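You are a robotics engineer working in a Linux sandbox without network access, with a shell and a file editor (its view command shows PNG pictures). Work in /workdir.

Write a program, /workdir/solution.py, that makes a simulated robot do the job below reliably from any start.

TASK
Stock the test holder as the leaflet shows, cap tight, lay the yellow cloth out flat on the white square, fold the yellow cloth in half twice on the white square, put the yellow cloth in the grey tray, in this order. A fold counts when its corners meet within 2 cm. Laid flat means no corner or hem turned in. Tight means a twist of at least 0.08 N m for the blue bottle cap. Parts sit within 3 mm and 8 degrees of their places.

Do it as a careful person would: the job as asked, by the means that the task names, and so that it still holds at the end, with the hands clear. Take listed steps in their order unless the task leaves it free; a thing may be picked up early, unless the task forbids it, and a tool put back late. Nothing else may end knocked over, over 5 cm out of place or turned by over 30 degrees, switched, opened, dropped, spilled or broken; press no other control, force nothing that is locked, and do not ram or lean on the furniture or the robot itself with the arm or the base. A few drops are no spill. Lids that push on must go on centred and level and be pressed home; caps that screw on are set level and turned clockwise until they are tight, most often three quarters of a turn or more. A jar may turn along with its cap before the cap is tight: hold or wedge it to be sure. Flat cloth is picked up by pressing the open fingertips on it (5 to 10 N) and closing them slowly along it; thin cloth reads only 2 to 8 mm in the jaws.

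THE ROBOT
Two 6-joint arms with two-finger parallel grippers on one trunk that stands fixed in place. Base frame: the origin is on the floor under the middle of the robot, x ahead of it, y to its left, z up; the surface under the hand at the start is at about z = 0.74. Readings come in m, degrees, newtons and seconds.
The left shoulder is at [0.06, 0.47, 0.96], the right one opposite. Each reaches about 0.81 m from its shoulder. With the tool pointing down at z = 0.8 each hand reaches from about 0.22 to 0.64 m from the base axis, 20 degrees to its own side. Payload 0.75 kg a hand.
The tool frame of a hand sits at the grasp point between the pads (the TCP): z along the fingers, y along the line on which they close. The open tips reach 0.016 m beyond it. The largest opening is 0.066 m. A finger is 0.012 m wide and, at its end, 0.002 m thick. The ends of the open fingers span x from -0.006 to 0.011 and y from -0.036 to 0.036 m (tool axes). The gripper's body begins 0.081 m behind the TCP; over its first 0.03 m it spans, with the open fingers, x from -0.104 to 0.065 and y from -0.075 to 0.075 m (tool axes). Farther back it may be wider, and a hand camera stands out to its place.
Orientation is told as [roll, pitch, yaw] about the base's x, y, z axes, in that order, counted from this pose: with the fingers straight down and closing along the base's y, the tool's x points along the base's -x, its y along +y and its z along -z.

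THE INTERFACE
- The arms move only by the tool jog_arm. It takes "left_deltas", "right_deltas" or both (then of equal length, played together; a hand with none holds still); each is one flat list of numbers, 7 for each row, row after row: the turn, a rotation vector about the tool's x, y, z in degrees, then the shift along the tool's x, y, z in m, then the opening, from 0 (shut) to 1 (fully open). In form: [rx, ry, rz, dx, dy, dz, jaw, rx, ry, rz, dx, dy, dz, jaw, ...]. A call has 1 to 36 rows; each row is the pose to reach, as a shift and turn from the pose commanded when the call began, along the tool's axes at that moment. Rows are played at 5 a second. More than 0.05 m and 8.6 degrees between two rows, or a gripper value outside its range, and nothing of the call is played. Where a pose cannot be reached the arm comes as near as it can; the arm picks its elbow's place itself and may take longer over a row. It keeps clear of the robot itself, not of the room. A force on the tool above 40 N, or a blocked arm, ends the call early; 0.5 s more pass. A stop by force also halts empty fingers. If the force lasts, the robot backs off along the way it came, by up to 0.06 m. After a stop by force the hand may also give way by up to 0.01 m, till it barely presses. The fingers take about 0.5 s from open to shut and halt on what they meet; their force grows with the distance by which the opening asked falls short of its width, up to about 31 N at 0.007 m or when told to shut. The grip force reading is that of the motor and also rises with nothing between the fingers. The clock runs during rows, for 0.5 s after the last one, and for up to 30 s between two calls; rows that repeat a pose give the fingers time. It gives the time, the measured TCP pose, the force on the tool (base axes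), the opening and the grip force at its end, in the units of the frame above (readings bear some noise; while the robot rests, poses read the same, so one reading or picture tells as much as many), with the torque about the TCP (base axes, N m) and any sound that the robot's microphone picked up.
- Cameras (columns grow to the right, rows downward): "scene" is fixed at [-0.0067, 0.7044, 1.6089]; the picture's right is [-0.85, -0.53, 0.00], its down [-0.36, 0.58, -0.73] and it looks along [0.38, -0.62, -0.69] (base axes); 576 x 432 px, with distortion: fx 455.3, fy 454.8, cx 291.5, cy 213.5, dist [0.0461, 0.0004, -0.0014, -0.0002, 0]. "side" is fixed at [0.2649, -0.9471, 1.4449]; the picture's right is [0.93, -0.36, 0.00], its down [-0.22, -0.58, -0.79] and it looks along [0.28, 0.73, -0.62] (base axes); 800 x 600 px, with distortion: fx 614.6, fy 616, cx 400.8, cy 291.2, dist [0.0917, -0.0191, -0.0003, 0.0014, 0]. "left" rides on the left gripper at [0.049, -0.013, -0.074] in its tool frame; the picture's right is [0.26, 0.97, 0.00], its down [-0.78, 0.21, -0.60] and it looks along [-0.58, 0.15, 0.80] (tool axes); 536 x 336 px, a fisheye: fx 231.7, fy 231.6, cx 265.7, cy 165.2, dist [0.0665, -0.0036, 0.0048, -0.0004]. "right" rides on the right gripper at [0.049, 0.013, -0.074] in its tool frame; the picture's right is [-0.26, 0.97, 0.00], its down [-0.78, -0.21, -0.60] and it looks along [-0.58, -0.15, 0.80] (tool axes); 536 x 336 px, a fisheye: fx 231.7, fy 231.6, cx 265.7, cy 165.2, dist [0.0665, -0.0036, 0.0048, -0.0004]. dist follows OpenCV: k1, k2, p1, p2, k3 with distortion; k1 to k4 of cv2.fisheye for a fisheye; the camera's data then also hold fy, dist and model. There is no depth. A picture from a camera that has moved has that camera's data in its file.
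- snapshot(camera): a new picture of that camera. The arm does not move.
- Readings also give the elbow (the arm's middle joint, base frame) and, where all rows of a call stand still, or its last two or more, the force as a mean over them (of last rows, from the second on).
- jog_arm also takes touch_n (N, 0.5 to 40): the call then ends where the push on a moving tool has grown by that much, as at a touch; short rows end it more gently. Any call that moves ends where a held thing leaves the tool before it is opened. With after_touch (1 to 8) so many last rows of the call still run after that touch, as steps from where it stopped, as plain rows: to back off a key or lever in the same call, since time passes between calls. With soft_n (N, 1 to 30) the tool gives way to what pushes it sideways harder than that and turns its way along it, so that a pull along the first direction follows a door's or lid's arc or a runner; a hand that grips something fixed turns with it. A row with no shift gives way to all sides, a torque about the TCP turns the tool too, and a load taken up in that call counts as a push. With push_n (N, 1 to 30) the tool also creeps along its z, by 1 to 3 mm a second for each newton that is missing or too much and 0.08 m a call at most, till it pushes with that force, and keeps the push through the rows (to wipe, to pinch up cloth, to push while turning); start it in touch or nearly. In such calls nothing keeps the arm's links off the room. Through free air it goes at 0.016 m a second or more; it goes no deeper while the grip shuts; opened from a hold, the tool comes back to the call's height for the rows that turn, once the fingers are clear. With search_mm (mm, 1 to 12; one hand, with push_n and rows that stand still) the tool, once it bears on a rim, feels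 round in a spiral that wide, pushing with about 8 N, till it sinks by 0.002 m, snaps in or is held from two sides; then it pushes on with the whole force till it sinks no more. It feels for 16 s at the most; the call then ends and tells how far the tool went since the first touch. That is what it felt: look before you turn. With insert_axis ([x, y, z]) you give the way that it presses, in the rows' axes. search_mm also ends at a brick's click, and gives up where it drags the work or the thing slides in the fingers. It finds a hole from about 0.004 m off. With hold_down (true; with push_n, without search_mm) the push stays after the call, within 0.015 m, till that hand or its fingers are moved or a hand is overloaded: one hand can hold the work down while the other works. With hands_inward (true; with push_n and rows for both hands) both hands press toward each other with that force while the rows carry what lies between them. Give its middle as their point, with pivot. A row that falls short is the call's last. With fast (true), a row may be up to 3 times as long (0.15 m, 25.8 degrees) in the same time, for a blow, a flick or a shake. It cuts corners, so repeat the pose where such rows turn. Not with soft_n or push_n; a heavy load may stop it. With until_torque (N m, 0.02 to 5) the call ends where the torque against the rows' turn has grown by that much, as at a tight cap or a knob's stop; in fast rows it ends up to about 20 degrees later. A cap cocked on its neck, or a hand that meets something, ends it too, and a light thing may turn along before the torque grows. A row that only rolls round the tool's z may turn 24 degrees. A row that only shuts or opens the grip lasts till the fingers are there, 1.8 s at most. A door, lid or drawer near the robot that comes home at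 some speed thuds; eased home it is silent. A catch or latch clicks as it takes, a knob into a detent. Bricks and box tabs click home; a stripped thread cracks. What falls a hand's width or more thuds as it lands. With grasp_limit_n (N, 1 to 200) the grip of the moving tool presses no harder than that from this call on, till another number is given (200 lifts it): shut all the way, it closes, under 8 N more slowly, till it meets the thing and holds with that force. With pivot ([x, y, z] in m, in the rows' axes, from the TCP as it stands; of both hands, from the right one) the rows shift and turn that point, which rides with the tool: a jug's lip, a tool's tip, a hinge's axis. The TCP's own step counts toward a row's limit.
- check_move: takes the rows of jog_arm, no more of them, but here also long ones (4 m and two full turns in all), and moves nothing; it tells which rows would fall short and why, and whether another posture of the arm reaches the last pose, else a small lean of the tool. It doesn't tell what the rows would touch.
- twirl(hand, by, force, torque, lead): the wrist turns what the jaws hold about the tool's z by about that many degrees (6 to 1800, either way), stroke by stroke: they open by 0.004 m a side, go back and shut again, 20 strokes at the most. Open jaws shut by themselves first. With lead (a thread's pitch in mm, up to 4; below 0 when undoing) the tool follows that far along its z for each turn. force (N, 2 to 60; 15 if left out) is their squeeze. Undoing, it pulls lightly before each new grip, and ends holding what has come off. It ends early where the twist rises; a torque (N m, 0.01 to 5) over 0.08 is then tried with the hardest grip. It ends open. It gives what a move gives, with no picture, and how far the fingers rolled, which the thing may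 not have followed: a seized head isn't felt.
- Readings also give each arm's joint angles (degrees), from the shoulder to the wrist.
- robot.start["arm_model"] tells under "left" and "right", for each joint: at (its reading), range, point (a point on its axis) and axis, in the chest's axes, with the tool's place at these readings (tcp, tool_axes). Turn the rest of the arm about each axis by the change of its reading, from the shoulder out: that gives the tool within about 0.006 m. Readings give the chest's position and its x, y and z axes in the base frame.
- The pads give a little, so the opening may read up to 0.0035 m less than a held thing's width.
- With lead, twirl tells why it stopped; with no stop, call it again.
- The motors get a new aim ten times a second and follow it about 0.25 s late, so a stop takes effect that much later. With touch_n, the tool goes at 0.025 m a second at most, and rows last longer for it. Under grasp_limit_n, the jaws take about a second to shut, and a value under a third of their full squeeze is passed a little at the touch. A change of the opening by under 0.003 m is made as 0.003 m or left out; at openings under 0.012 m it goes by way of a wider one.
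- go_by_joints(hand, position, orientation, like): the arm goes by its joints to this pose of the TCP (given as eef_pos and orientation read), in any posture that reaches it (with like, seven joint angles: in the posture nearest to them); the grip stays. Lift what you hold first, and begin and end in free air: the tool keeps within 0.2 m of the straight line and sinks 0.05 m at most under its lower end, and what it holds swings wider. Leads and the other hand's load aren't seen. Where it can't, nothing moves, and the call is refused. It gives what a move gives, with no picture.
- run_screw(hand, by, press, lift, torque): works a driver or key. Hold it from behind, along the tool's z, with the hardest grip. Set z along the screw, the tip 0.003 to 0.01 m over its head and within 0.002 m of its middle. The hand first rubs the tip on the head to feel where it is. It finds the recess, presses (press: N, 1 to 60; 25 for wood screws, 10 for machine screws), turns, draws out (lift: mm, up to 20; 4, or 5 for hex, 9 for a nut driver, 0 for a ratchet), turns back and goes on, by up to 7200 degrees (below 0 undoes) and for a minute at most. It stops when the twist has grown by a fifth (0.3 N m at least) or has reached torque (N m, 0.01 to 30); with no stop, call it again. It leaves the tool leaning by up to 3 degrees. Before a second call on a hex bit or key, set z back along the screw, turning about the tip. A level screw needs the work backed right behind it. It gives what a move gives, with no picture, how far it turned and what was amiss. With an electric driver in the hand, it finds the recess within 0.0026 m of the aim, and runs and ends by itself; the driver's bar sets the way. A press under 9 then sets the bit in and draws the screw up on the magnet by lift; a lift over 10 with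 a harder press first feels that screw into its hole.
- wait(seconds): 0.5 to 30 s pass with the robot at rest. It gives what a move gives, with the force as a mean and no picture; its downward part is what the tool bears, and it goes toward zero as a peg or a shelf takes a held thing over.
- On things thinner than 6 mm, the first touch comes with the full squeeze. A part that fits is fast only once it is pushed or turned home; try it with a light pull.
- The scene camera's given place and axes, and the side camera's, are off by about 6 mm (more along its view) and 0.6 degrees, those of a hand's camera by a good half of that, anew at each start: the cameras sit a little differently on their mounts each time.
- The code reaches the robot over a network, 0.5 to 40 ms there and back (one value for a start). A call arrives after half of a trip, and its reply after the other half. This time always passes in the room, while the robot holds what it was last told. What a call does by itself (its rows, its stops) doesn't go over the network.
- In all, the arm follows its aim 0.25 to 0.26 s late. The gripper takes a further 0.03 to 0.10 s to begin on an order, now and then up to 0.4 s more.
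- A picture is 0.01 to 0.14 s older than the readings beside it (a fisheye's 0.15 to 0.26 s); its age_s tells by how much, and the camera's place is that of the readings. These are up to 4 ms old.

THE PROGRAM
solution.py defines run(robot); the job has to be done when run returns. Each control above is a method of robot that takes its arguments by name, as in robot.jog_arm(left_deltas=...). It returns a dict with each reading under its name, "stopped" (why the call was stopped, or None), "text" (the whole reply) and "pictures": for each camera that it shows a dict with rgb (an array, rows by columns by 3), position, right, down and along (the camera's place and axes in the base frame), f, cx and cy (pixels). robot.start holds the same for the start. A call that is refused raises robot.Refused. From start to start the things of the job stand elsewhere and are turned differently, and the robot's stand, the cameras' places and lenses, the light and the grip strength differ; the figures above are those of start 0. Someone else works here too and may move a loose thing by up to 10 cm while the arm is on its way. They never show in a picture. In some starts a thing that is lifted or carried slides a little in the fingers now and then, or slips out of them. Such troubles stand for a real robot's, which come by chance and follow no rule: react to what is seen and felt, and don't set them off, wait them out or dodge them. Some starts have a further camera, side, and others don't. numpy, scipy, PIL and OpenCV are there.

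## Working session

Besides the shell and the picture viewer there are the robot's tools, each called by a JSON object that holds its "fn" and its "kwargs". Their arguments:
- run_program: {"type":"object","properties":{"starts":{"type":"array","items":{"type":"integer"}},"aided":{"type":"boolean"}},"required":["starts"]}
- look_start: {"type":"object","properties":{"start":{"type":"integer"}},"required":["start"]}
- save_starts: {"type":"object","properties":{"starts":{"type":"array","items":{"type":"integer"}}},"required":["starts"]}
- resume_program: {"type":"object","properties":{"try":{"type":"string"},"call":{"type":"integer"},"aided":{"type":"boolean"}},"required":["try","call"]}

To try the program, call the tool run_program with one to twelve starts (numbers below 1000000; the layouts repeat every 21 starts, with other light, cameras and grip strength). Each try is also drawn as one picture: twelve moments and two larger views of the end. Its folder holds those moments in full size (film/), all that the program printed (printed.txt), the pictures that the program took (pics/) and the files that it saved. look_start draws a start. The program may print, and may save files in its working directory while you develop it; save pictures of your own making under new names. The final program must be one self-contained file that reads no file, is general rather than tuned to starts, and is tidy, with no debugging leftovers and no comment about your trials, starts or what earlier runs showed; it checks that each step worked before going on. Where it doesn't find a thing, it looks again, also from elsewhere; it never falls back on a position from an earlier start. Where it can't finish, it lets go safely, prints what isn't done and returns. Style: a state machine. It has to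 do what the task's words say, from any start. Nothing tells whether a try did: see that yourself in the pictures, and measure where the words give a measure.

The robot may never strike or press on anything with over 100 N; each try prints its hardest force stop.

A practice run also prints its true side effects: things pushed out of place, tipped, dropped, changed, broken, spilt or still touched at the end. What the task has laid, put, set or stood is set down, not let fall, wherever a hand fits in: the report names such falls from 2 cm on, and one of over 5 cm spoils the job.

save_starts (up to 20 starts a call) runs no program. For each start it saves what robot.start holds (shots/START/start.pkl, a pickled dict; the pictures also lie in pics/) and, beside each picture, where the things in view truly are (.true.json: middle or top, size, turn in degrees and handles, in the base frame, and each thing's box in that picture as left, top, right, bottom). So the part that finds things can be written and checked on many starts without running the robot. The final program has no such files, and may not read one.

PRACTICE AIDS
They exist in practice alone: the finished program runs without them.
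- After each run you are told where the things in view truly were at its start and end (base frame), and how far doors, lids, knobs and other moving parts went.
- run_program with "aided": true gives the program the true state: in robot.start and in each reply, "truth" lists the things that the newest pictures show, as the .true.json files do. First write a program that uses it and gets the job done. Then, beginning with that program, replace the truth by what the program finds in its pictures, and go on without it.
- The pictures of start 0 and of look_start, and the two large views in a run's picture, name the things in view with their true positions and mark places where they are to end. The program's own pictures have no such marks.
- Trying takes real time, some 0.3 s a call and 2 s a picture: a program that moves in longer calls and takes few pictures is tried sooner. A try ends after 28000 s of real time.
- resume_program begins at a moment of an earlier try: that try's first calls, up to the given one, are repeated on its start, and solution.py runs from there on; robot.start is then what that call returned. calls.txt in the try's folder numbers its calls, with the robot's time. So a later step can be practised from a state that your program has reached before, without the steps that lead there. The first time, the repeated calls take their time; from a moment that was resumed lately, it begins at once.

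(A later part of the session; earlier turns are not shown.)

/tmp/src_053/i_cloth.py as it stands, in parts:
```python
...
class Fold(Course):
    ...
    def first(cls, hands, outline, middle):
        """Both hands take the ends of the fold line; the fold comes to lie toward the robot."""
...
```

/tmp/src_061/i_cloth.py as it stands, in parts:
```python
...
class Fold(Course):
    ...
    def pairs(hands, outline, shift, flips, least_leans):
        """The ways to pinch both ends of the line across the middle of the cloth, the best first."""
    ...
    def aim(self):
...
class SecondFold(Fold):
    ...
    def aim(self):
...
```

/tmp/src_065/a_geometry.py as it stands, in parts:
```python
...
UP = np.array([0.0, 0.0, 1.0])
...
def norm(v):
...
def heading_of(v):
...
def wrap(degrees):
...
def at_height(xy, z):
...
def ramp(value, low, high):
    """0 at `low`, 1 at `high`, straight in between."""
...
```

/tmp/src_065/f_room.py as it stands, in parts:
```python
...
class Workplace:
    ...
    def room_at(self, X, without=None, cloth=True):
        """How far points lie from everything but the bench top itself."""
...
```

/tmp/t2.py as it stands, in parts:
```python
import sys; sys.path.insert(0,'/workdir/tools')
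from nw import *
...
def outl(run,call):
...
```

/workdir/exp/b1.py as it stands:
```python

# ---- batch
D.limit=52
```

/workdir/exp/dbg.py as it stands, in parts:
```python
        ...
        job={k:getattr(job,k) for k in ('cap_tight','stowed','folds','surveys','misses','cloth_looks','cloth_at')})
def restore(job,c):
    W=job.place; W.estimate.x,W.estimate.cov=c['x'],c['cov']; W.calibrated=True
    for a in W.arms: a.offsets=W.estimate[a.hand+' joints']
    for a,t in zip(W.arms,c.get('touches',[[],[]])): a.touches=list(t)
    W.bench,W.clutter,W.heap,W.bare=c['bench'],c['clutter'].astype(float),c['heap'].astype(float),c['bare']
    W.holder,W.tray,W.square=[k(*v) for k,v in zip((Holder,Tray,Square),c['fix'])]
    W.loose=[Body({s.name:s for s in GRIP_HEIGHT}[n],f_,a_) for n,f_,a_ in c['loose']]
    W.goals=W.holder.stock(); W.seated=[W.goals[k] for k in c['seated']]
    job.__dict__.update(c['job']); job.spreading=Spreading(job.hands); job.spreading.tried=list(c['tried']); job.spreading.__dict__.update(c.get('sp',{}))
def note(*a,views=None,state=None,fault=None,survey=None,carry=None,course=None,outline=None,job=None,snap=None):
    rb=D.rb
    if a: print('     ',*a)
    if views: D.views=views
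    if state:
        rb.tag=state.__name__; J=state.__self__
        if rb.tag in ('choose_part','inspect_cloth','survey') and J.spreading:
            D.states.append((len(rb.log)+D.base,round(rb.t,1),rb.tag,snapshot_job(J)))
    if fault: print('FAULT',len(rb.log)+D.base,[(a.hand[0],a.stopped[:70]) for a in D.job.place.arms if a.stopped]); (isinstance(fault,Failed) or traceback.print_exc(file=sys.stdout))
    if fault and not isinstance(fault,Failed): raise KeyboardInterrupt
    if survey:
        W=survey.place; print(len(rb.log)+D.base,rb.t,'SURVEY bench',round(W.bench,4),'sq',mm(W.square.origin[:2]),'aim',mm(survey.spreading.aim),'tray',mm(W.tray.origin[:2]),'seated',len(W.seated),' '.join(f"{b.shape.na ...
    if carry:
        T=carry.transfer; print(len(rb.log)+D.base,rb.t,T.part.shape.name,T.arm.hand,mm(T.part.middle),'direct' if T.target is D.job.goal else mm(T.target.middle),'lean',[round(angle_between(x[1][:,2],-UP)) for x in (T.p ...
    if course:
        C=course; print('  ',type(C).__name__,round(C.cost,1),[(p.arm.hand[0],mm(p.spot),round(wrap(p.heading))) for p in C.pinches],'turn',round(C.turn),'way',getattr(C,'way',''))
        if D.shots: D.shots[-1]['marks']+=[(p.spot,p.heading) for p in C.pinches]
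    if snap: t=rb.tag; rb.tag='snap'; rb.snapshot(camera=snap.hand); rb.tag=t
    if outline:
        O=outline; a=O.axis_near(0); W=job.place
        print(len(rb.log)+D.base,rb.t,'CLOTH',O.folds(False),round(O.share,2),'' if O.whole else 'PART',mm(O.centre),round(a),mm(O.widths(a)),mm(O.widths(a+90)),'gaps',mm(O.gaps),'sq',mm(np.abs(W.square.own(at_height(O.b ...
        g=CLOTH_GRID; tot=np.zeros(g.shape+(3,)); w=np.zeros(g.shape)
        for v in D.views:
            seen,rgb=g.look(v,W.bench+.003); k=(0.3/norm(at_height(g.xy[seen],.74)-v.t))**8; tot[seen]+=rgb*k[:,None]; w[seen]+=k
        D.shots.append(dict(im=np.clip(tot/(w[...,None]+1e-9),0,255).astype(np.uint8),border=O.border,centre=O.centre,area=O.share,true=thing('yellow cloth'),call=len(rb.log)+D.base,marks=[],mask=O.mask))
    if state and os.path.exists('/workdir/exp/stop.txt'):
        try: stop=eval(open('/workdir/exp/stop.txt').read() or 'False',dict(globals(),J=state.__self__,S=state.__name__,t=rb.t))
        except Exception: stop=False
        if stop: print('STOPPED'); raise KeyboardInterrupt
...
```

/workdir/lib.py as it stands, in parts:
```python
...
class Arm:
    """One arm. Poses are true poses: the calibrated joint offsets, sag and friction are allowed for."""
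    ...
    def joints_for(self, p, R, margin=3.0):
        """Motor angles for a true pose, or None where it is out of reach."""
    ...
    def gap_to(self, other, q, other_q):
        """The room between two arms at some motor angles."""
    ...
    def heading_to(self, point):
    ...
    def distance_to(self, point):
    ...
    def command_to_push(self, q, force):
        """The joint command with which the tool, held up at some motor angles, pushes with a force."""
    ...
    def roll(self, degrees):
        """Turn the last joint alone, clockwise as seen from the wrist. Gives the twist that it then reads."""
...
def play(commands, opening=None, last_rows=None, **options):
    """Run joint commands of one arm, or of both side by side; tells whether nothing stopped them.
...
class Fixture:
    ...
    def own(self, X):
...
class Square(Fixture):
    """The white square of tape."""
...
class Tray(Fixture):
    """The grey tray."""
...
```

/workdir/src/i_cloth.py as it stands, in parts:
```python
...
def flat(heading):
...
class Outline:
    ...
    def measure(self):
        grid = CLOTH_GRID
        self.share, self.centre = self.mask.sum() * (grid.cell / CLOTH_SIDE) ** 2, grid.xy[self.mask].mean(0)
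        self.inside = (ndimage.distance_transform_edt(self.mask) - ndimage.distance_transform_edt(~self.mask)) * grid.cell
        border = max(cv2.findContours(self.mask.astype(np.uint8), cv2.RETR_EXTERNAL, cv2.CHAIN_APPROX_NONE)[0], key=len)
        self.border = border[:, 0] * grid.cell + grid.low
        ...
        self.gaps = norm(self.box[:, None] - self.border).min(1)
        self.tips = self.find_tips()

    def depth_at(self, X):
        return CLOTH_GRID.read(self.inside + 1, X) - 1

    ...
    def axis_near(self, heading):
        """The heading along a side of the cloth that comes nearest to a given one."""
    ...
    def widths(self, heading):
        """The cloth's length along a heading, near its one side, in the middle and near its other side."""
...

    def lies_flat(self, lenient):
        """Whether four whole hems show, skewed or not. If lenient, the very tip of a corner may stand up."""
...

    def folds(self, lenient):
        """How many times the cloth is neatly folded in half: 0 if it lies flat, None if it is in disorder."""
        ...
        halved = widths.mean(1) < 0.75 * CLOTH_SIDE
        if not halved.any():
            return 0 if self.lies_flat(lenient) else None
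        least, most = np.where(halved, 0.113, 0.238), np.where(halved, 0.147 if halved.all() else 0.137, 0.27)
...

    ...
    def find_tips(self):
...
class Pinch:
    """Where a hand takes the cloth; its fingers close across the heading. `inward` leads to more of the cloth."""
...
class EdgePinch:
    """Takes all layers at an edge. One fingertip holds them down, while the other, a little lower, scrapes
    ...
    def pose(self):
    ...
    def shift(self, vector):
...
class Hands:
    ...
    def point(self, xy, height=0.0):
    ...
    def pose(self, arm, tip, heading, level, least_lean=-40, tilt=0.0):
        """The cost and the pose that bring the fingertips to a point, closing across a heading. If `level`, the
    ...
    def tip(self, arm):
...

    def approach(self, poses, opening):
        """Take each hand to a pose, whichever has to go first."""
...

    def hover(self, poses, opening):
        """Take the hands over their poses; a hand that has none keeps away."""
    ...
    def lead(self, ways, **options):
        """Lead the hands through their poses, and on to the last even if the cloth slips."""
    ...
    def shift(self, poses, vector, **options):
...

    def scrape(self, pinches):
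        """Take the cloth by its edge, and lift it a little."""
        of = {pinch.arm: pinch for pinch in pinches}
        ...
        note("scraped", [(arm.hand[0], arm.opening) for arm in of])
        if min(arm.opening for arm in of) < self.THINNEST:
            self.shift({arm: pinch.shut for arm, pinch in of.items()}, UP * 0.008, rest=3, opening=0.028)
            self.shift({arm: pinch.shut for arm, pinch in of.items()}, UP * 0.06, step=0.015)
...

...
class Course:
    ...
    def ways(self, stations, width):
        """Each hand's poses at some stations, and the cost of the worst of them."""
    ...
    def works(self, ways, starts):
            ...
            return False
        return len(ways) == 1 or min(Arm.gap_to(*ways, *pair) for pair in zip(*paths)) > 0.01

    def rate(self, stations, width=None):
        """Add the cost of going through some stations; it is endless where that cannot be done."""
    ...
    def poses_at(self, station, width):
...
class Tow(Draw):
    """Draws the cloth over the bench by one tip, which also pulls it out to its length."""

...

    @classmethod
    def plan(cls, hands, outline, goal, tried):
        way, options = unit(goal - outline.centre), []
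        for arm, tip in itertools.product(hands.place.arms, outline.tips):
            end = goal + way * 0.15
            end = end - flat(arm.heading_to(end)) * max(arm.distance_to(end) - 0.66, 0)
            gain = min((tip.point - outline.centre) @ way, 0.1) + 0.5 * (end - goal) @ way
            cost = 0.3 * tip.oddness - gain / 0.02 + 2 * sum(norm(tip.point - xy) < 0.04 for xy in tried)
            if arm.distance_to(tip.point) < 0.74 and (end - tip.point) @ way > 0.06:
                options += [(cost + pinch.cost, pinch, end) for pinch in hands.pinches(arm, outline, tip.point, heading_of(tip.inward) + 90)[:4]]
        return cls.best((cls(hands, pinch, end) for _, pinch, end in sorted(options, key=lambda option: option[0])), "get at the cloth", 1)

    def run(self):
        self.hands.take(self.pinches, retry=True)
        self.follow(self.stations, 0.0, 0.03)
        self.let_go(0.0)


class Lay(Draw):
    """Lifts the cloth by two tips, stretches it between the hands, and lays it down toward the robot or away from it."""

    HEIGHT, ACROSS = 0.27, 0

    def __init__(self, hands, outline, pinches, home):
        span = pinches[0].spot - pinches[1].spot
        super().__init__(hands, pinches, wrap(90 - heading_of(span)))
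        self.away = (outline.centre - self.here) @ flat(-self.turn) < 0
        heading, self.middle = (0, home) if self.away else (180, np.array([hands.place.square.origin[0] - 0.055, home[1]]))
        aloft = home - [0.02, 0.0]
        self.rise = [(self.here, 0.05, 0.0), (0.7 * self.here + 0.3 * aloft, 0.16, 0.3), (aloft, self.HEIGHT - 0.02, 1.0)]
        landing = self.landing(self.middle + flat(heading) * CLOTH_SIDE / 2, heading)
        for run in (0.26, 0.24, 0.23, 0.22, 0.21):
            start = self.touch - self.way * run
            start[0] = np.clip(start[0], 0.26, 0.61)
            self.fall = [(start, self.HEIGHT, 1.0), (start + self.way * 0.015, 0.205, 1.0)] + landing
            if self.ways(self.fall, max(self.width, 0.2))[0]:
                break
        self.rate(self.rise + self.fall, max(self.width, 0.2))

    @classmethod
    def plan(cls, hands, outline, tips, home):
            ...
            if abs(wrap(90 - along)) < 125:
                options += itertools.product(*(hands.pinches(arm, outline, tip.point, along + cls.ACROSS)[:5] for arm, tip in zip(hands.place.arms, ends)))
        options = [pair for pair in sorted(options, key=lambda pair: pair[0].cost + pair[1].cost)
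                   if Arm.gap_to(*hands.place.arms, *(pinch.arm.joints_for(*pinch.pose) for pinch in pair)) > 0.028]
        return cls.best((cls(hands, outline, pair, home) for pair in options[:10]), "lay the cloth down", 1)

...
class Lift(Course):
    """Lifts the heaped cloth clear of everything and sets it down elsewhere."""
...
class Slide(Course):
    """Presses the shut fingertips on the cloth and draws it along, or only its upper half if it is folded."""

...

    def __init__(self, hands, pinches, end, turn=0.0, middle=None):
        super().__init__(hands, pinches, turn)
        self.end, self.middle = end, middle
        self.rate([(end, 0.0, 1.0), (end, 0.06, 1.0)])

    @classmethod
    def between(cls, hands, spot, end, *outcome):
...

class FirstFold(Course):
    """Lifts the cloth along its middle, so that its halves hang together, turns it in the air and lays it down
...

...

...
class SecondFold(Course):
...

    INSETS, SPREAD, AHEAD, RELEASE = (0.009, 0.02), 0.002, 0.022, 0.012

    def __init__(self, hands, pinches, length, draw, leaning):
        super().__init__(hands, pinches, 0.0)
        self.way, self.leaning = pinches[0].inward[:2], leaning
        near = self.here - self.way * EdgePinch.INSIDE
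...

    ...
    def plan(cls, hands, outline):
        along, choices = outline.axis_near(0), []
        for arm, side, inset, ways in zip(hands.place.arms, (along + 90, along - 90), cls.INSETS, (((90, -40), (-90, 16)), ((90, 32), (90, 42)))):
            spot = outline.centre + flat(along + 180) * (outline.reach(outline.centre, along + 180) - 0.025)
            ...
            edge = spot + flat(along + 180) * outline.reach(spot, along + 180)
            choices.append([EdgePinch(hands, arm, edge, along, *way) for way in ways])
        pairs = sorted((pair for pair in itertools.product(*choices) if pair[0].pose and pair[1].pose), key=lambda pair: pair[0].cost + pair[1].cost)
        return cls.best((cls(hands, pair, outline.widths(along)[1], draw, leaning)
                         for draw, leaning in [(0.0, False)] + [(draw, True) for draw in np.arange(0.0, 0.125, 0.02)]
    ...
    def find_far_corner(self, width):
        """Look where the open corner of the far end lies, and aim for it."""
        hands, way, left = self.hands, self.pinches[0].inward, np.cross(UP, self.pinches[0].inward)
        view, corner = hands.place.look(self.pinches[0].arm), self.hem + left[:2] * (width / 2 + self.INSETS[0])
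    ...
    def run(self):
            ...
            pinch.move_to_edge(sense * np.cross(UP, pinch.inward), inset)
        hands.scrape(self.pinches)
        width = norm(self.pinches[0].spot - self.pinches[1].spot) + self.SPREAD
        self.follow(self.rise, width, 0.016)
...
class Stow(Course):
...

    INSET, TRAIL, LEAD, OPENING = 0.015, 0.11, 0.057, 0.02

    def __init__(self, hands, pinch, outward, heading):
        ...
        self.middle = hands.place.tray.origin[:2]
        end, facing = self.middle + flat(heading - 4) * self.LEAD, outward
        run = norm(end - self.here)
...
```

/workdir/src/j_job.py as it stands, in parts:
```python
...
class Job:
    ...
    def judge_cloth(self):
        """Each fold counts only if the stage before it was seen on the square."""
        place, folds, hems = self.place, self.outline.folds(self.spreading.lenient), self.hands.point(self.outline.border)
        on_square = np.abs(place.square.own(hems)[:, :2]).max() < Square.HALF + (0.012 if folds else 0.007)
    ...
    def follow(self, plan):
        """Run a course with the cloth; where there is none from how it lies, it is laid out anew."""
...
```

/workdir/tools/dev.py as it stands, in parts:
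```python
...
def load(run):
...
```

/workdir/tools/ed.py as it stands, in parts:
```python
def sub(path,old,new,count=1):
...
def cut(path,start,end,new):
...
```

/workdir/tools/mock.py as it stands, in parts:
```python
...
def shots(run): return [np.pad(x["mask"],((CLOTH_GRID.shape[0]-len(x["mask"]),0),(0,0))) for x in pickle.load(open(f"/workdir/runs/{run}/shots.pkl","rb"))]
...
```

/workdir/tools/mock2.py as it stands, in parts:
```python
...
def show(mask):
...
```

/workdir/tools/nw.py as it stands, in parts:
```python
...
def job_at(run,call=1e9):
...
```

```bash
cd /workdir && cat > /tmp/e2.py <<'EOF'
import sys; sys.path.insert(0,'/workdir/tools')
from ed import *
F='i_cloth.py'
sub(F,'''        self.tips = self.find_tips()
''','''        self.tips = self.find_tips()
        self.corners = np.array([self.corner(self.axis_near(0) + turn) for turn in (45, 135, 225, 315)])
        self.hem_lengths = norm(self.corners - np.roll(self.corners, 1, 0))
''')
cut(F,"    def lies_flat(self, lenient):","    def folds(self, lenient):",'''    def lies_flat(self, leniency):
        """Whether four whole hems show. Some leniency, up to 1, lets a slight skew pass, or the very tip of a corner that stands up."""
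        depths = self.depth_at(np.linspace(self.corners, np.roll(self.corners, 1, 0), 30)[2:-2])
        return (self.share > 1.005 - 0.028 * leniency and self.hem_lengths.min() > 0.238 - 0.007 * leniency
                and -0.015 - 0.007 * leniency < depths.min() and depths.max() < 0.0125 + 0.004 * leniency)

    def is_open(self):
        """Whether no more is amiss than some wrinkles."""
        return self.lies_flat(2.8) and abs(self.axis_near(0)) < 25

    def slack(self):
        """For each corner, how much a pull on it may straighten the cloth."""
        diagonals, short = norm(self.corners - np.roll(self.corners, 2, 0)), np.maximum(0.246 - self.hem_lengths, 0)
        blunt = [ramp(min(self.tips, key=lambda tip: norm(tip.point - corner)).oddness, 0.5, 1.0) for corner in self.corners]
        return (np.roll(diagonals, 1) - diagonals + short + np.roll(short, -1)) / 2 - 0.012 * np.array(blunt)

''')
sub(F,"    def folds(self, lenient):","    def folds(self, leniency):")
sub(F,"return 0 if self.lies_flat(lenient) else None","return 0 if self.lies_flat(leniency) else None")
# scrape
sub(F,'''    def scrape(self, pinches):
        """Take the cloth by its edge, and lift it a little."""''','''    def scrape(self, pinches, thinnest):
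        """Take the cloth by its edge and lift it a little. The fingers let go if they feel less than expected."""''')
sub(F,"        if min(arm.opening for arm in of) < self.THINNEST:\n            self.shift({arm: pinch.shut","        if any(arm.opening < least for arm, least in zip(of, thinnest)):\n            self.shift({arm: pinch.shut")
sub(F,"        hands.scrape(self.pinches)\n        width","        hands.scrape(self.pinches, (self.TWO_LAYERS, hands.THINNEST))\n        width")
sub(F,"        hands.scrape(self.pinches)\n        self.follow(self.carry","        hands.scrape(self.pinches, (hands.THINNEST,))\n        self.follow(self.carry")
sub(F,"for pair in zip(*paths)) > 0.01","for pair in zip(*paths)) > 0.006")
# slides
cut(F,"    @classmethod\n    def by_far_hem","class FirstFold",'''    @classmethod
    def by_far_hem(cls, hands, outline, aim):
        """Both hands draw the cloth away from the robot, which unrolls a near hem that is turned under."""
        ahead, corners = outline.axis_near(0), outline.corners[[0, 3]]
        spots = [corner - flat(ahead + side) * cls.INSIDE for corner, side in zip(corners, (45, -45))]
        here, turn = np.mean(spots, 0), wrap(90 - heading_of(corners[0] - corners[1]))
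        behind = np.array([cls.HALF_DIAGONAL - cls.INSIDE, 0.0]) / np.sqrt(2)
        wanted = aim + [0.01, -0.01] + behind - here

        def courses():
            for run, share in itertools.product(np.arange(np.clip(wanted[0], 0.075, 0.125), 0.04, -0.015), (1.0, 0.5, 0.0)):
                end = here + [run, np.clip(wanted[1], -0.35 * run, 0.35 * run) * share]
                pinches = [Pinch(hands, arm, spot, arm.heading_to(spot + (end - here) / 2), here - end) for arm, spot in zip(hands.place.arms, spots)]
                yield cls(hands, pinches, end, turn, end - behind)

        return cls.best(courses(), "draw the cloth out", 1)

    @classmethod
    def options(cls, corner, outward, aim):
        """The slides by a corner, each with a cost for what it leaves to be done. The cloth swings in as a trailer does."""
        spot = corner - flat(outward) * cls.INSIDE
        for swerve, run in itertools.product(np.arange(-24, 25, 4), np.arange(0.018, 0.2, 0.005)):
            turn = swerve - 2 * np.degrees(np.arctan(np.tan(np.radians(swerve / 2)) * np.exp(-run / cls.TRAIL)))
            end, diagonals = spot + run * flat(outward + swerve), np.array([flat(outward + turn + side) for side in (0, 90)])
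            middle = end - diagonals[0] * (cls.HALF_DIAGONAL - cls.INSIDE)
            short, long = np.sort(np.abs(diagonals @ (aim - middle)))
            cost = short / 0.01 + 3 * ramp(long, 0.003, 0.025) + (long + run) / 0.1 + abs(wrap(4 * (outward + turn - 45))) / 12
            yield cost + abs(swerve) / 20, spot, end, turn, middle, middle + cls.HALF_DIAGONAL * np.vstack([diagonals, -diagonals])

    @classmethod
    def by_corner(cls, hands, outline, aim, gains):
        """Bring the open cloth toward an aim; `gains` tells how much each corner is preferred."""
        place, options = hands.place, []
        for corner, opposite, gain in zip(outline.corners, np.roll(outline.corners, 2, 0), gains):
            options += [(cost - gain, *rest) for cost, *rest in cls.options(corner, heading_of(corner - opposite), aim)]

        def courses():
            for _, spot, end, turn, middle, corners in sorted(options, key=lambda option: option[0]):
                hems = hands.point(np.linspace(corners, np.roll(corners, 1, 0), 8), 0.008)
                if (any(max(arm.distance_to(spot), arm.distance_to(end)) < 0.72 for arm in place.arms)
                        and place.room_at(hems, cloth=False).min() > 0 and place.square.own(hems)[..., 0].min() > -Square.HALF - 0.04):
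                    yield from cls.between(hands, spot, end, turn, middle)

        return cls.best(itertools.islice(courses(), 150), "slide the cloth", 1)

    def run(self):
        hands, inward = self.hands, self.pinches[0].inward
        width = self.width and np.clip(0.227, self.width + 0.004, self.width + 0.02)
        poses, goals = {pinch.arm: pinch.pose for pinch in self.pinches}, self.poses_at((self.end, 0.0, 1.0), width)
        hands.hover(poses, 0.004)
        hands.shift(poses, UP * 0.003, step=0.015)
        play({arm: [arm.command_to_push(arm.joints_for(*pose, margin=-9.0), -UP * self.PUSH)] for arm, pose in poses.items()})
        note("pressed", *[(hands.tip(pinch.arm) - hands.point(pinch.spot)) * 1e3 for pinch in self.pinches])
        aims = dict(goals)
        for _ in range(4):
            hands.shift(aims, 0.0, step=0.01, force=-UP * self.PUSH - inward * self.DRAG)
            shorts = {arm: at_height((p - arm.pose[0])[:2], 0.0) for arm, (p, _) in goals.items()}
            note("short", *[short * 1e3 for short in shorts.values()])
            if max(-short @ inward for short in shorts.values()) < 0.004 * len(poses):
                break
            aims = {arm: (p + 0.6 * shorts[arm], R) for arm, (p, R) in aims.items()}
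        hands.lead(self.ways([(self.end, 0.02, 1.0), (self.end, 0.06, 1.0)], width)[0], step=0.025)


class Spreading:
    """Chooses the steps that lead to a flat cloth on the square. It is opened up at a home where both hands reach
    it well, slid from there to its aim, and straightened by short pulls on its corners."""

    MOST_SLIDES, MOST_STRAIGHTENINGS = 9, 4

    def __init__(self, hands):
        self.hands, self.tried = hands, []
        self.slides = self.straightenings = 0
        self.just_laid = False
        square = hands.place.square.origin[:2]
        for share in np.linspace(0, 1, 5):
            self.aim = square - [0.02 * share, 0.006 + 0.016 * share]
            if hands.pose(hands.place.arms[1], hands.point(self.aim - [0.0, 0.1]), 90, True)[1]:
                break
        self.home = np.array([min(square[0] + 0.015, 0.45), min(self.aim[1] - 0.06, 0.04)])

    @property
    def leniency(self):
        return min(self.straightenings / 3, 1.0)

    def slide(self, outline):
        if not outline.is_open() or self.slides >= self.MOST_SLIDES or self.straightenings >= self.MOST_STRAIGHTENINGS:
            return None
        gains = np.zeros(4)
        if norm(outline.centre - self.aim) < 0.035 and not outline.lies_flat(self.leniency):
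            self.straightenings += 1
            gains = outline.slack() / 0.004 - [3 * any(norm(corner - xy) < 0.05 for xy in self.tried[:1]) for corner in outline.corners]
        with contextlib.suppress(NoWay):
            return Slide.by_corner(self.hands, outline, self.aim, gains)

    def pull(self, outline):
        if self.just_laid and outline.share > 0.72 and abs(outline.axis_near(0)) < 20:
            with contextlib.suppress(NoWay):
                return Slide.by_far_hem(self.hands, outline, self.aim)

    def lay(self, outline):
        """The likeliest way to lay the cloth out by one of its hems; toward the robot is better than away from it."""
        best = np.inf, None
        for cost, *tips in outline.hems(self.tried)[:5] if norm(outline.centre - self.home) < 0.13 or outline.share > 0.6 else ():
            if cost > min(best[0] - 1, 7):
                break
            with contextlib.suppress(Failed):
                lay = Lay.plan(self.hands, outline, tips, self.home)
                best = min(best, (cost + 0.4 * lay.cost + 1.8 * lay.away * ramp(outline.share, 0.4, 0.7), lay), key=lambda option: option[0])
        return best[1]

    def fetch(self, outline):
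        """A way to bring the cloth home: it is lifted off the tray, or drawn over the bench."""
        middle = self.home if norm(outline.centre - self.home) > 0.05 else self.home + [0.0, 0.08]
        if np.abs(self.hands.place.tray.own(self.hands.point(outline.centre))[:2]).max() < Tray.HALF + 0.03:
            return Lift.plan(self.hands, outline, middle)
        return Tow.plan(self.hands, outline, middle, self.tried)

    def step(self, outline):
        """Do the next step. Gives where the cloth should then be."""
        course = self.pull(outline) or self.slide(outline) or self.lay(outline) or self.fetch(outline)
        note(course=course)
        self.slides += 1
        if not isinstance(course, Slide):
            self.slides = self.straightenings = 0
        self.just_laid = isinstance(course, Lay) and not course.away
        self.tried += [pinch.spot for pinch in course.pinches]
        course.run()
        self.tried = [self.hands.tip(pinch.arm)[:2] for pinch in course.pinches]
        return course.middle


''')
sub(F,'''        self.end, self.middle = end, middle
        self.rate([(end, 0.0, 1.0), (end, 0.06, 1.0)])
''','''        self.end, self.middle = end, middle
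        self.taut = self.width and np.clip(0.227, self.width + 0.004, self.width + 0.02)
        self.rate([(end, 0.0, 1.0), (end, 0.02, 1.0), (end, 0.06, 1.0)], self.taut)
''')
sub(F,"        width = self.width and np.clip(0.227, self.width + 0.004, self.width + 0.02)\n","")
sub(F,"self.poses_at((self.end, 0.0, 1.0), width)\n        hands.hover(poses, 0.004)","self.poses_at((self.end, 0.0, 1.0), self.taut)\n        hands.hover(poses, 0.004)")
sub(F,"(self.end, 0.06, 1.0)], width)[0], step=0.025)","(self.end, 0.06, 1.0)], self.taut)[0], step=0.025)")
sub(F,"    def __init__(self, hands, pinches, end, turn=0.0, middle=None):","    def __init__(self, hands, pinches, end, turn, middle):")
sub(F,'"""Presses the shut fingertips on the cloth and draws it along, or only its upper half if it is folded."""','"""Presses the shut fingertips on the open cloth and draws it along."""')
# second fold
sub(F,"INSETS, SPREAD, AHEAD, RELEASE = (0.009, 0.02), 0.002, 0.022, 0.012","INSETS, SPREAD, AHEAD, RELEASE, TWO_LAYERS = (0.009, 0.02), 0.002, 0.022, 0.012, 0.00145")
sub(F,'''    def __init__(self, hands, pinches, length, draw, leaning):
        super().__init__(hands, pinches, 0.0)
        self.way, self.leaning = pinches[0].inward[:2], leaning''','''    def __init__(self, hands, pinches, along, length, draw, leaning):
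        super().__init__(hands, pinches, 0.0)
        self.way, self.leaning = flat(along), leaning''')
sub(F,"(((90, -40), (-90, 16)), ((90, 32), (90, 42)))):","(((90, -40), (-90, 16)), ((90, 32), (90, 37), (90, 42)))):")
sub(F,'''            choices.append([EdgePinch(hands, arm, edge, along, *way) for way in ways])
''','''            choices.append([])
            for change, way in itertools.product((0, -7, 7), ways):
                choices[-1].append(EdgePinch(hands, arm, edge, along + change, *way))
                choices[-1][-1].cost += abs(change) / 7
''')
sub(F,'''        pairs = sorted((pair for pair in itertools.product(*choices) if pair[0].pose and pair[1].pose), key=lambda pair: pair[0].cost + pair[1].cost)
        return cls.best((cls(hands, pair, outline.widths(along)[1], draw, leaning)''','''        pairs = hands.pairs(itertools.product(*choices), 0.0)[:6]
        return cls.best((cls(hands, pair, along, outline.widths(along)[1], draw, leaning)''')
sub(F,"hands, way, left = self.hands, self.pinches[0].inward, np.cross(UP, self.pinches[0].inward)","hands, way = self.hands, at_height(self.way, 0.0)\n        left = np.cross(UP, way)")
sub(F,'''    def approach(self, poses, opening):''','''    def pairs(self, options, gap):
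        """Those pairs of pinches that leave a gap between the arms, the best first."""
        return [pair for pair in sorted(options, key=lambda pair: pair[0].cost + pair[1].cost) if pair[0].pose and pair[1].pose
                and Arm.gap_to(*self.place.arms, *(pinch.arm.joints_for(*pinch.pose, margin=0.0) for pinch in pair)) > gap]

    def approach(self, poses, opening):''')
sub(F,'''        options = [pair for pair in sorted(options, key=lambda pair: pair[0].cost + pair[1].cost)
                   if Arm.gap_to(*hands.place.arms, *(pinch.arm.joints_for(*pinch.pose) for pinch in pair)) > 0.028]
        return cls.best((cls(hands, outline, pair, home) for pair in options[:10]), "lay the cloth down", 1)''','''        return cls.best((cls(hands, outline, pair, home) for pair in hands.pairs(options, 0.028)[:10]), "lay the cloth down", 1)''')
sub(F,"    HEIGHT, ACROSS = 0.27, 0\n","    HEIGHT = 0.27\n"); sub(F,"along + cls.ACROSS)","along)")
# stow
sub(F,"0.015, 0.11, 0.057, 0.02","0.015, 0.11, 0.065, 0.02"); sub(F,"flat(heading - 4) * self.LEAD","flat(heading - 10) * self.LEAD")
sub('j_job.py',"self.outline.folds(self.spreading.lenient)","self.outline.folds(self.spreading.leniency)")
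EOF
python3 /tmp/e2.py && python3 tools/build.py && grep -n "def ramp" -A4 src/a_geometry.py && grep -n "def look" -B1 -A3 src/f_room.py | head -8
cat > /tmp/t3.py <<'EOF'
import sys; sys.path.insert(0,'/workdir/tools'); sys.path.insert(0,'/tmp')
from t2 import *
for st in map(int,sys.argv[1:]):
    run=f'066_start{st}'; S=pickle.load(open(f'/workdir/runs/{run}/shots.pkl','rb')); n=0
    for s in S:
        if s['area']<0.72 or n>7: continue
        J=job_at(run,s['call']); W=J.place; H=J.hands; W.heap[:]=0; O=outl(run,s['call']); P=J.spreading; P.slides=P.straightenings=0
        if s['area']<0.9 and not P.just_laid: continue
        t=time.time(); C=P.pull(O) or P.slide(O); n+=1
        print(st,s['call'],round(O.share,2),s['true']['lies_open'],[int(O.lies_flat(l)) for l in (0,1/3,2/3,1,2.8)],(O.centre-P.aim).round(3),'slack',(O.slack()*1e3).round().astype(int),
              C and (len(C.pinches),int(np.argmin(norm(O.corners-C.pinches[0].spot))),((C.end-C.here)*1e3).round(),(C.middle-P.aim).round(3)),round(time.time()-t,1))
EOF
sed -i 's/^def restore(job,c):/def restore(job,c):/; s/job.spreading.__dict__.update(c.get(.sp.,{}))/job.spreading.__dict__.update(c.get("sp",{}))/' exp/dbg.py; python3 /tmp/t3.py 106 108 109 113 2>&1 | cut -c1-200
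```

```text
112:def ramp(value, low, high):
113-    """0 at `low`, 1 at `high`, straight in between."""
114-    return np.clip((value - low) / (high - low), 0, 1)
115-
116-
28-
29:    def look(self, arm):
30-        arm.pause()
31-        return View(self.cameras[arm], self.robot.snapshot(camera=arm.hand)["pictures"][arm.hand])
32-
--
139-
140:    def look_from(self, arm, poses):
106 480 0.81 0.77 [0, 0, 0, 0, 0] [-0.06 -0.23] slack [27 16 29 24] (2, 0, array([99., 35.]), array([ 0.01, -0.19])) 0.2
106 498 0.99 0.95 [0, 0, 0, 1, 1] [-0.02 -0.21] slack [ 1  7 -5 13] (1, 0, array([114., 117.]), array([ 0.09, -0.09])) 0.2
106 525 0.83 0.79 [0, 0, 0, 0, 0] [-0.06 -0.22] slack [20 24 21 29] (2, 0, array([97., 34.]), array([ 0.01, -0.19])) 0.2
106 543 1.02 0.95 [1, 1, 1, 1, 1] [-0.02 -0.2 ] slack [-5  9 -9 13] (1, 0, array([113., 104.]), array([ 0.09, -0.09])) 0.1
106 562 0.98 0.95 [0, 0, 0, 1, 1] [ 0.08 -0.1 ] slack [-13  17  -7  16] (1, 1, array([-95., 100.]), array([-0.01, -0.01])) 0.2
106 587 0.84 0.8 [0, 0, 0, 0, 0] [-0.06 -0.22] slack [18 24 18 29] (2, 0, array([94., 33.]), array([ 0.01, -0.18])) 0.2
106 605 1.03 0.96 [0, 1, 1, 1, 1] [-0.02 -0.2 ] slack [-3  8 -8 13] (1, 0, array([107., 109.]), array([ 0.09, -0.09])) 0.1
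106 624 0.99 0.93 [0, 0, 1, 1, 1] [ 0.08 -0.1 ] slack [-12  12  -6  18] (1, 1, array([-93.,  95.]), array([-0.01, -0.01])) 0.1
108 306 0.78 0.76 [0, 0, 0, 0, 0] [-0.09 -0.04] slack [17 40 11 40] (2, 0, array([125.,  20.]), array([ 0.01, -0.01])) 0.2
108 325 0.97 0.93 [0, 0, 0, 0, 1] [-0.04 -0.01] slack [-9 20 -5 24] (1, 0, array([35., 16.]), array([-0.01,  0.01])) 0.2
108 357 0.81 0.79 [0, 0, 0, 0, 0] [-0.08 -0.06] slack [19 33 17 33] (2, 0, array([123.,  35.]), array([ 0.01, -0.01])) 0.2
108 375 1.01 0.96 [1, 1, 1, 1, 1] [-0.04 -0.03] slack [-5  8 -7 13] (1, 0, array([39., 28.]), array([-0.01,  0.01])) 0.2
108 394 0.98 0.94 [0, 0, 0, 1, 1] [-0.01  0.01] slack [-12  14  -5  17] (1, 3, array([ 17., -16.]), array([-0.01, -0.01])) 0.1
108 424 0.81 0.79 [0, 0, 0, 0, 0] [-0.08 -0.06] slack [18 26 23 32] (2, 0, array([117.,  41.]), array([ 0.01, -0.01])) 0.2
108 442 1.02 0.98 [1, 1, 1, 1, 1] [-0.04 -0.04] slack [-5  8 -8 11] (1, 0, array([35., 32.]), array([-0., -0.])) 0.1
108 462 1.0 0.95 [0, 1, 1, 1, 1] [-0.01 -0.  ] slack [-10  13  -4  13] (1, 3, array([ 13., -12.]), array([-0.  , -0.01])) 0.1
109 392 0.82 0.77 [0, 0, 0, 0, 0] [-0.08 -0.14] slack [24 17 25 31] (2, 0, array([119.,  42.]), array([ 0.01, -0.1 ])) 0.2
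109 411 1.02 0.96 [0, 0, 0, 0, 1] [-0.04 -0.12] slack [-6  4  0  5] (1, 0, array([85., 82.]), array([ 0.04, -0.04])) 0.1
109 438 0.83 0.79 [0, 0, 0, 0, 0] [-0.08 -0.14] slack [15 20 21 24] (2, 0, array([119.,  42.]), array([ 0.01, -0.1 ])) 0.2
109 457 1.03 0.99 [0, 0, 0, 0, 1] [-0.03 -0.12] slack [-10   1   2   1] (1, 0, array([85., 74.]), array([ 0.04, -0.04])) 0.1
109 475 1.03 0.98 [1, 1, 1, 1, 1] [-0.05 -0.1 ] slack [ 0 -8  8 -4] (1, 0, array([82., 77.]), array([ 0.03, -0.03])) 0.1
109 493 1.03 0.97 [0, 0, 1, 1, 1] [-0.06 -0.09] slack [ 1 -8 10 -5] (1, 0, array([86., 81.]), array([ 0.02, -0.02])) 0.1
109 511 1.05 0.98 [0, 1, 1, 1, 1] [-0.06 -0.1 ] slack [-6 -3  3  0] (1, 0, array([85., 81.]), array([ 0.02, -0.02])) 0.1
109 530 1.04 0.99 [0, 1, 1, 1, 1] [-0.05 -0.1 ] slack [-4 -6  7 -7] (1, 0, array([90., 76.]), array([ 0.03, -0.03])) 0.1
113 600 0.79 0.77 [0, 0, 0, 0, 0] [-0.09 -0.13] slack [26 34 14 32] (2, 0, array([125.,  44.]), array([ 0.  , -0.07])) 0.2
113 618 0.98 0.94 [0, 0, 0, 0, 1] [-0.05 -0.1 ] slack [-8 11 -4 15] (1, 0, array([79., 73.]), array([ 0.02, -0.02])) 0.1
113 648 0.75 0.73 [0, 0, 0, 0, 0] [-0.09 -0.13] slack [37 49 14 36] (2, 0, array([125.,  44.]), array([ 0.  , -0.07])) 0.2
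113 668 0.98 0.95 [0, 0, 0, 0, 1] [-0.04 -0.1 ] slack [-13  15  -1  16] (1, 0, array([75., 64.]), array([ 0.02, -0.03])) 0.1
113 729 0.82 0.8 [0, 0, 0, 0, 0] [-0.08 -0.14] slack [22 30 19 27] (2, 0, array([122.,  43.]), array([ 0.01, -0.09])) 0.1
113 747 0.97 0.94 [0, 0, 0, 0, 1] [-0.04 -0.11] slack [-1 17 -6 16] (1, 0, array([76., 70.]), array([ 0.04, -0.04])) 0.1
113 776 0.79 0.78 [0, 0, 0, 0, 0] [-0.08 -0.14] slack [29 20 39 32] (2, 0, array([118.,  41.]), array([ 0.01, -0.1 ])) 0.1
113 794 0.95 0.92 [0, 0, 0, 0, 1] [-0.04 -0.11] slack [ 1 13  3 19] (1, 0, array([79., 74.]), array([ 0.04, -0.04])) 0.1
```

```bash
cd /workdir && python3 /tmp/t2.py 2>&1 | grep -E "^[0-9t]" ; python3 /tmp/fe.py 066_start105 066_start107 066_start106 066_start109 066_start112 2>&1 | cut -c1-170; sed -i "s/O.folds(False)/O.folds(job.spreading.leniency)/" exp/dbg.py; echo "minutes()>52" > exp/stop.txt; sed -i 's/D.limit=52/D.limit=56/' exp/b1.py; python3 tools/build.py dev exp/w0.py exp/b1.py
```

```text
557 2.459392739178364
688 3.770972304312206
== 066_start105 sq [0.48 0.04] aim [0.48 0.04] tray [ 0.4  -0.49] 9
 F1 2.8 1.7 [-90, 90] over -148 l[587 227]l16h-25 r[343 227]l52h68 | l[587  41]l37h0 r[343  41]l33h61
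 F2 3.1 2.3 l[360 167]l9h-90 r[360  60]l33h90 | l[344 167]l13h-90 r[344  60]l33h90 | l[564 167]l9h-90 r[564  60]l49h46
 S 1.7 0.5 -90 end facing [[69, 549, -135], [30, 474, -126], [-11, 379, -118], [-45, 274, -111], [-64, 169, -104], [-61, 74, -94], [-27, -1, -78], [45, -47, -52]] r[472  
== 066_start107 sq [0.49 0.1 ] aim [0.49 0.09] tray [ 0.42 -0.45] 6
 F1 2.6 1.6 [-90, 90] over -96 l[587 227]l16h-25 r[343 227]l54h68 | l[587  41]l39h0 r[343  41]l33h61
 F2 2.3 2.3 l[360 167]l13h-90 r[360  60]l33h90 | l[344 167]l15h-90 r[344  60]l33h90 | l[564 167]l9h-90 r[564  60]l49h46
 S 1.7 0.4 -90 end facing [[48, 507, -135], [12, 438, -126], [-25, 351, -118], [-55, 256, -112], [-71, 159, -104], [-65, 71, -94], [-30, -2, -78], [42, -49, -53]] r[472  
== 066_start106 sq [0.44 0.28] aim [0.42 0.26] tray [ 0.36 -0.23] 1
 F1 4.8 5.3 [-90, 82] over 12 l[556 273]l16h-22 r[312 273]l60h71 | l[556 122]l15h0 r[312 122]l33h67
 F2 3.1 6.7 l[330 247]l7h-90 r[330 140]l39h90 | l[314 247]l14h-90 r[314 140]l38h90 | l[454 247]l11h-90 r[454 140]l45h57
 S 1.4 0.3 90 end facing [[2, 369, -135], [-25, 319, -128], [-53, 257, -122], [-75, 189, -115], [-83, 120, -106], [-71, 54, -94], [-33, -5, -76], [39, -52, -52]] r[362 14
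== 066_start109 sq [0.43 0.19] aim [0.43 0.18] tray [ 0.35 -0.32] -3
 F1 2.8 0.6 [-90, 90] over -8 l[551 230]l16h-26 r[307 230]l50h71 | l[551  44]l27h0 r[307  44]l33h64
 F2 2.3 1.3 l[324 169]l9h-90 r[324  62]l33h90 | l[338 169]l15h-90 r[338  62]l33h90 | l[548 169]l11h-90 r[548  62]l43h47
 S 1.4 0.3 90 end facing [[108, 386, -135], [74, 333, -130], [31, 270, -127], [-11, 201, -124], [-42, 129, -118], [-51, 60, -108], [-29, -3, -90], [35, -55, -63]] r[456  
== 066_start112 sq [0.43 0.29] aim [0.41 0.27] tray [ 0.37 -0.25] 0
 F1 4.8 5.0 [-90, 82] over 12 l[551 276]l16h-22 r[307 276]l62h72 | l[551 125]l15h0 r[307 125]l33h67
 F2 3.0 5.7 l[324 251]l1h-90 r[324 144]l39h90 | l[308 251]l14h-90 r[308 144]l38h90 | l[448 251]l11h-90 r[448 144]l45h58
 S 1.4 0.3 90 end facing [[-13, 392, -135], [-41, 338, -128], [-67, 273, -120], [-85, 202, -112], [-90, 129, -103], [-75, 59, -91], [-35, -4, -74], [37, -53, -52]] r[356 
```

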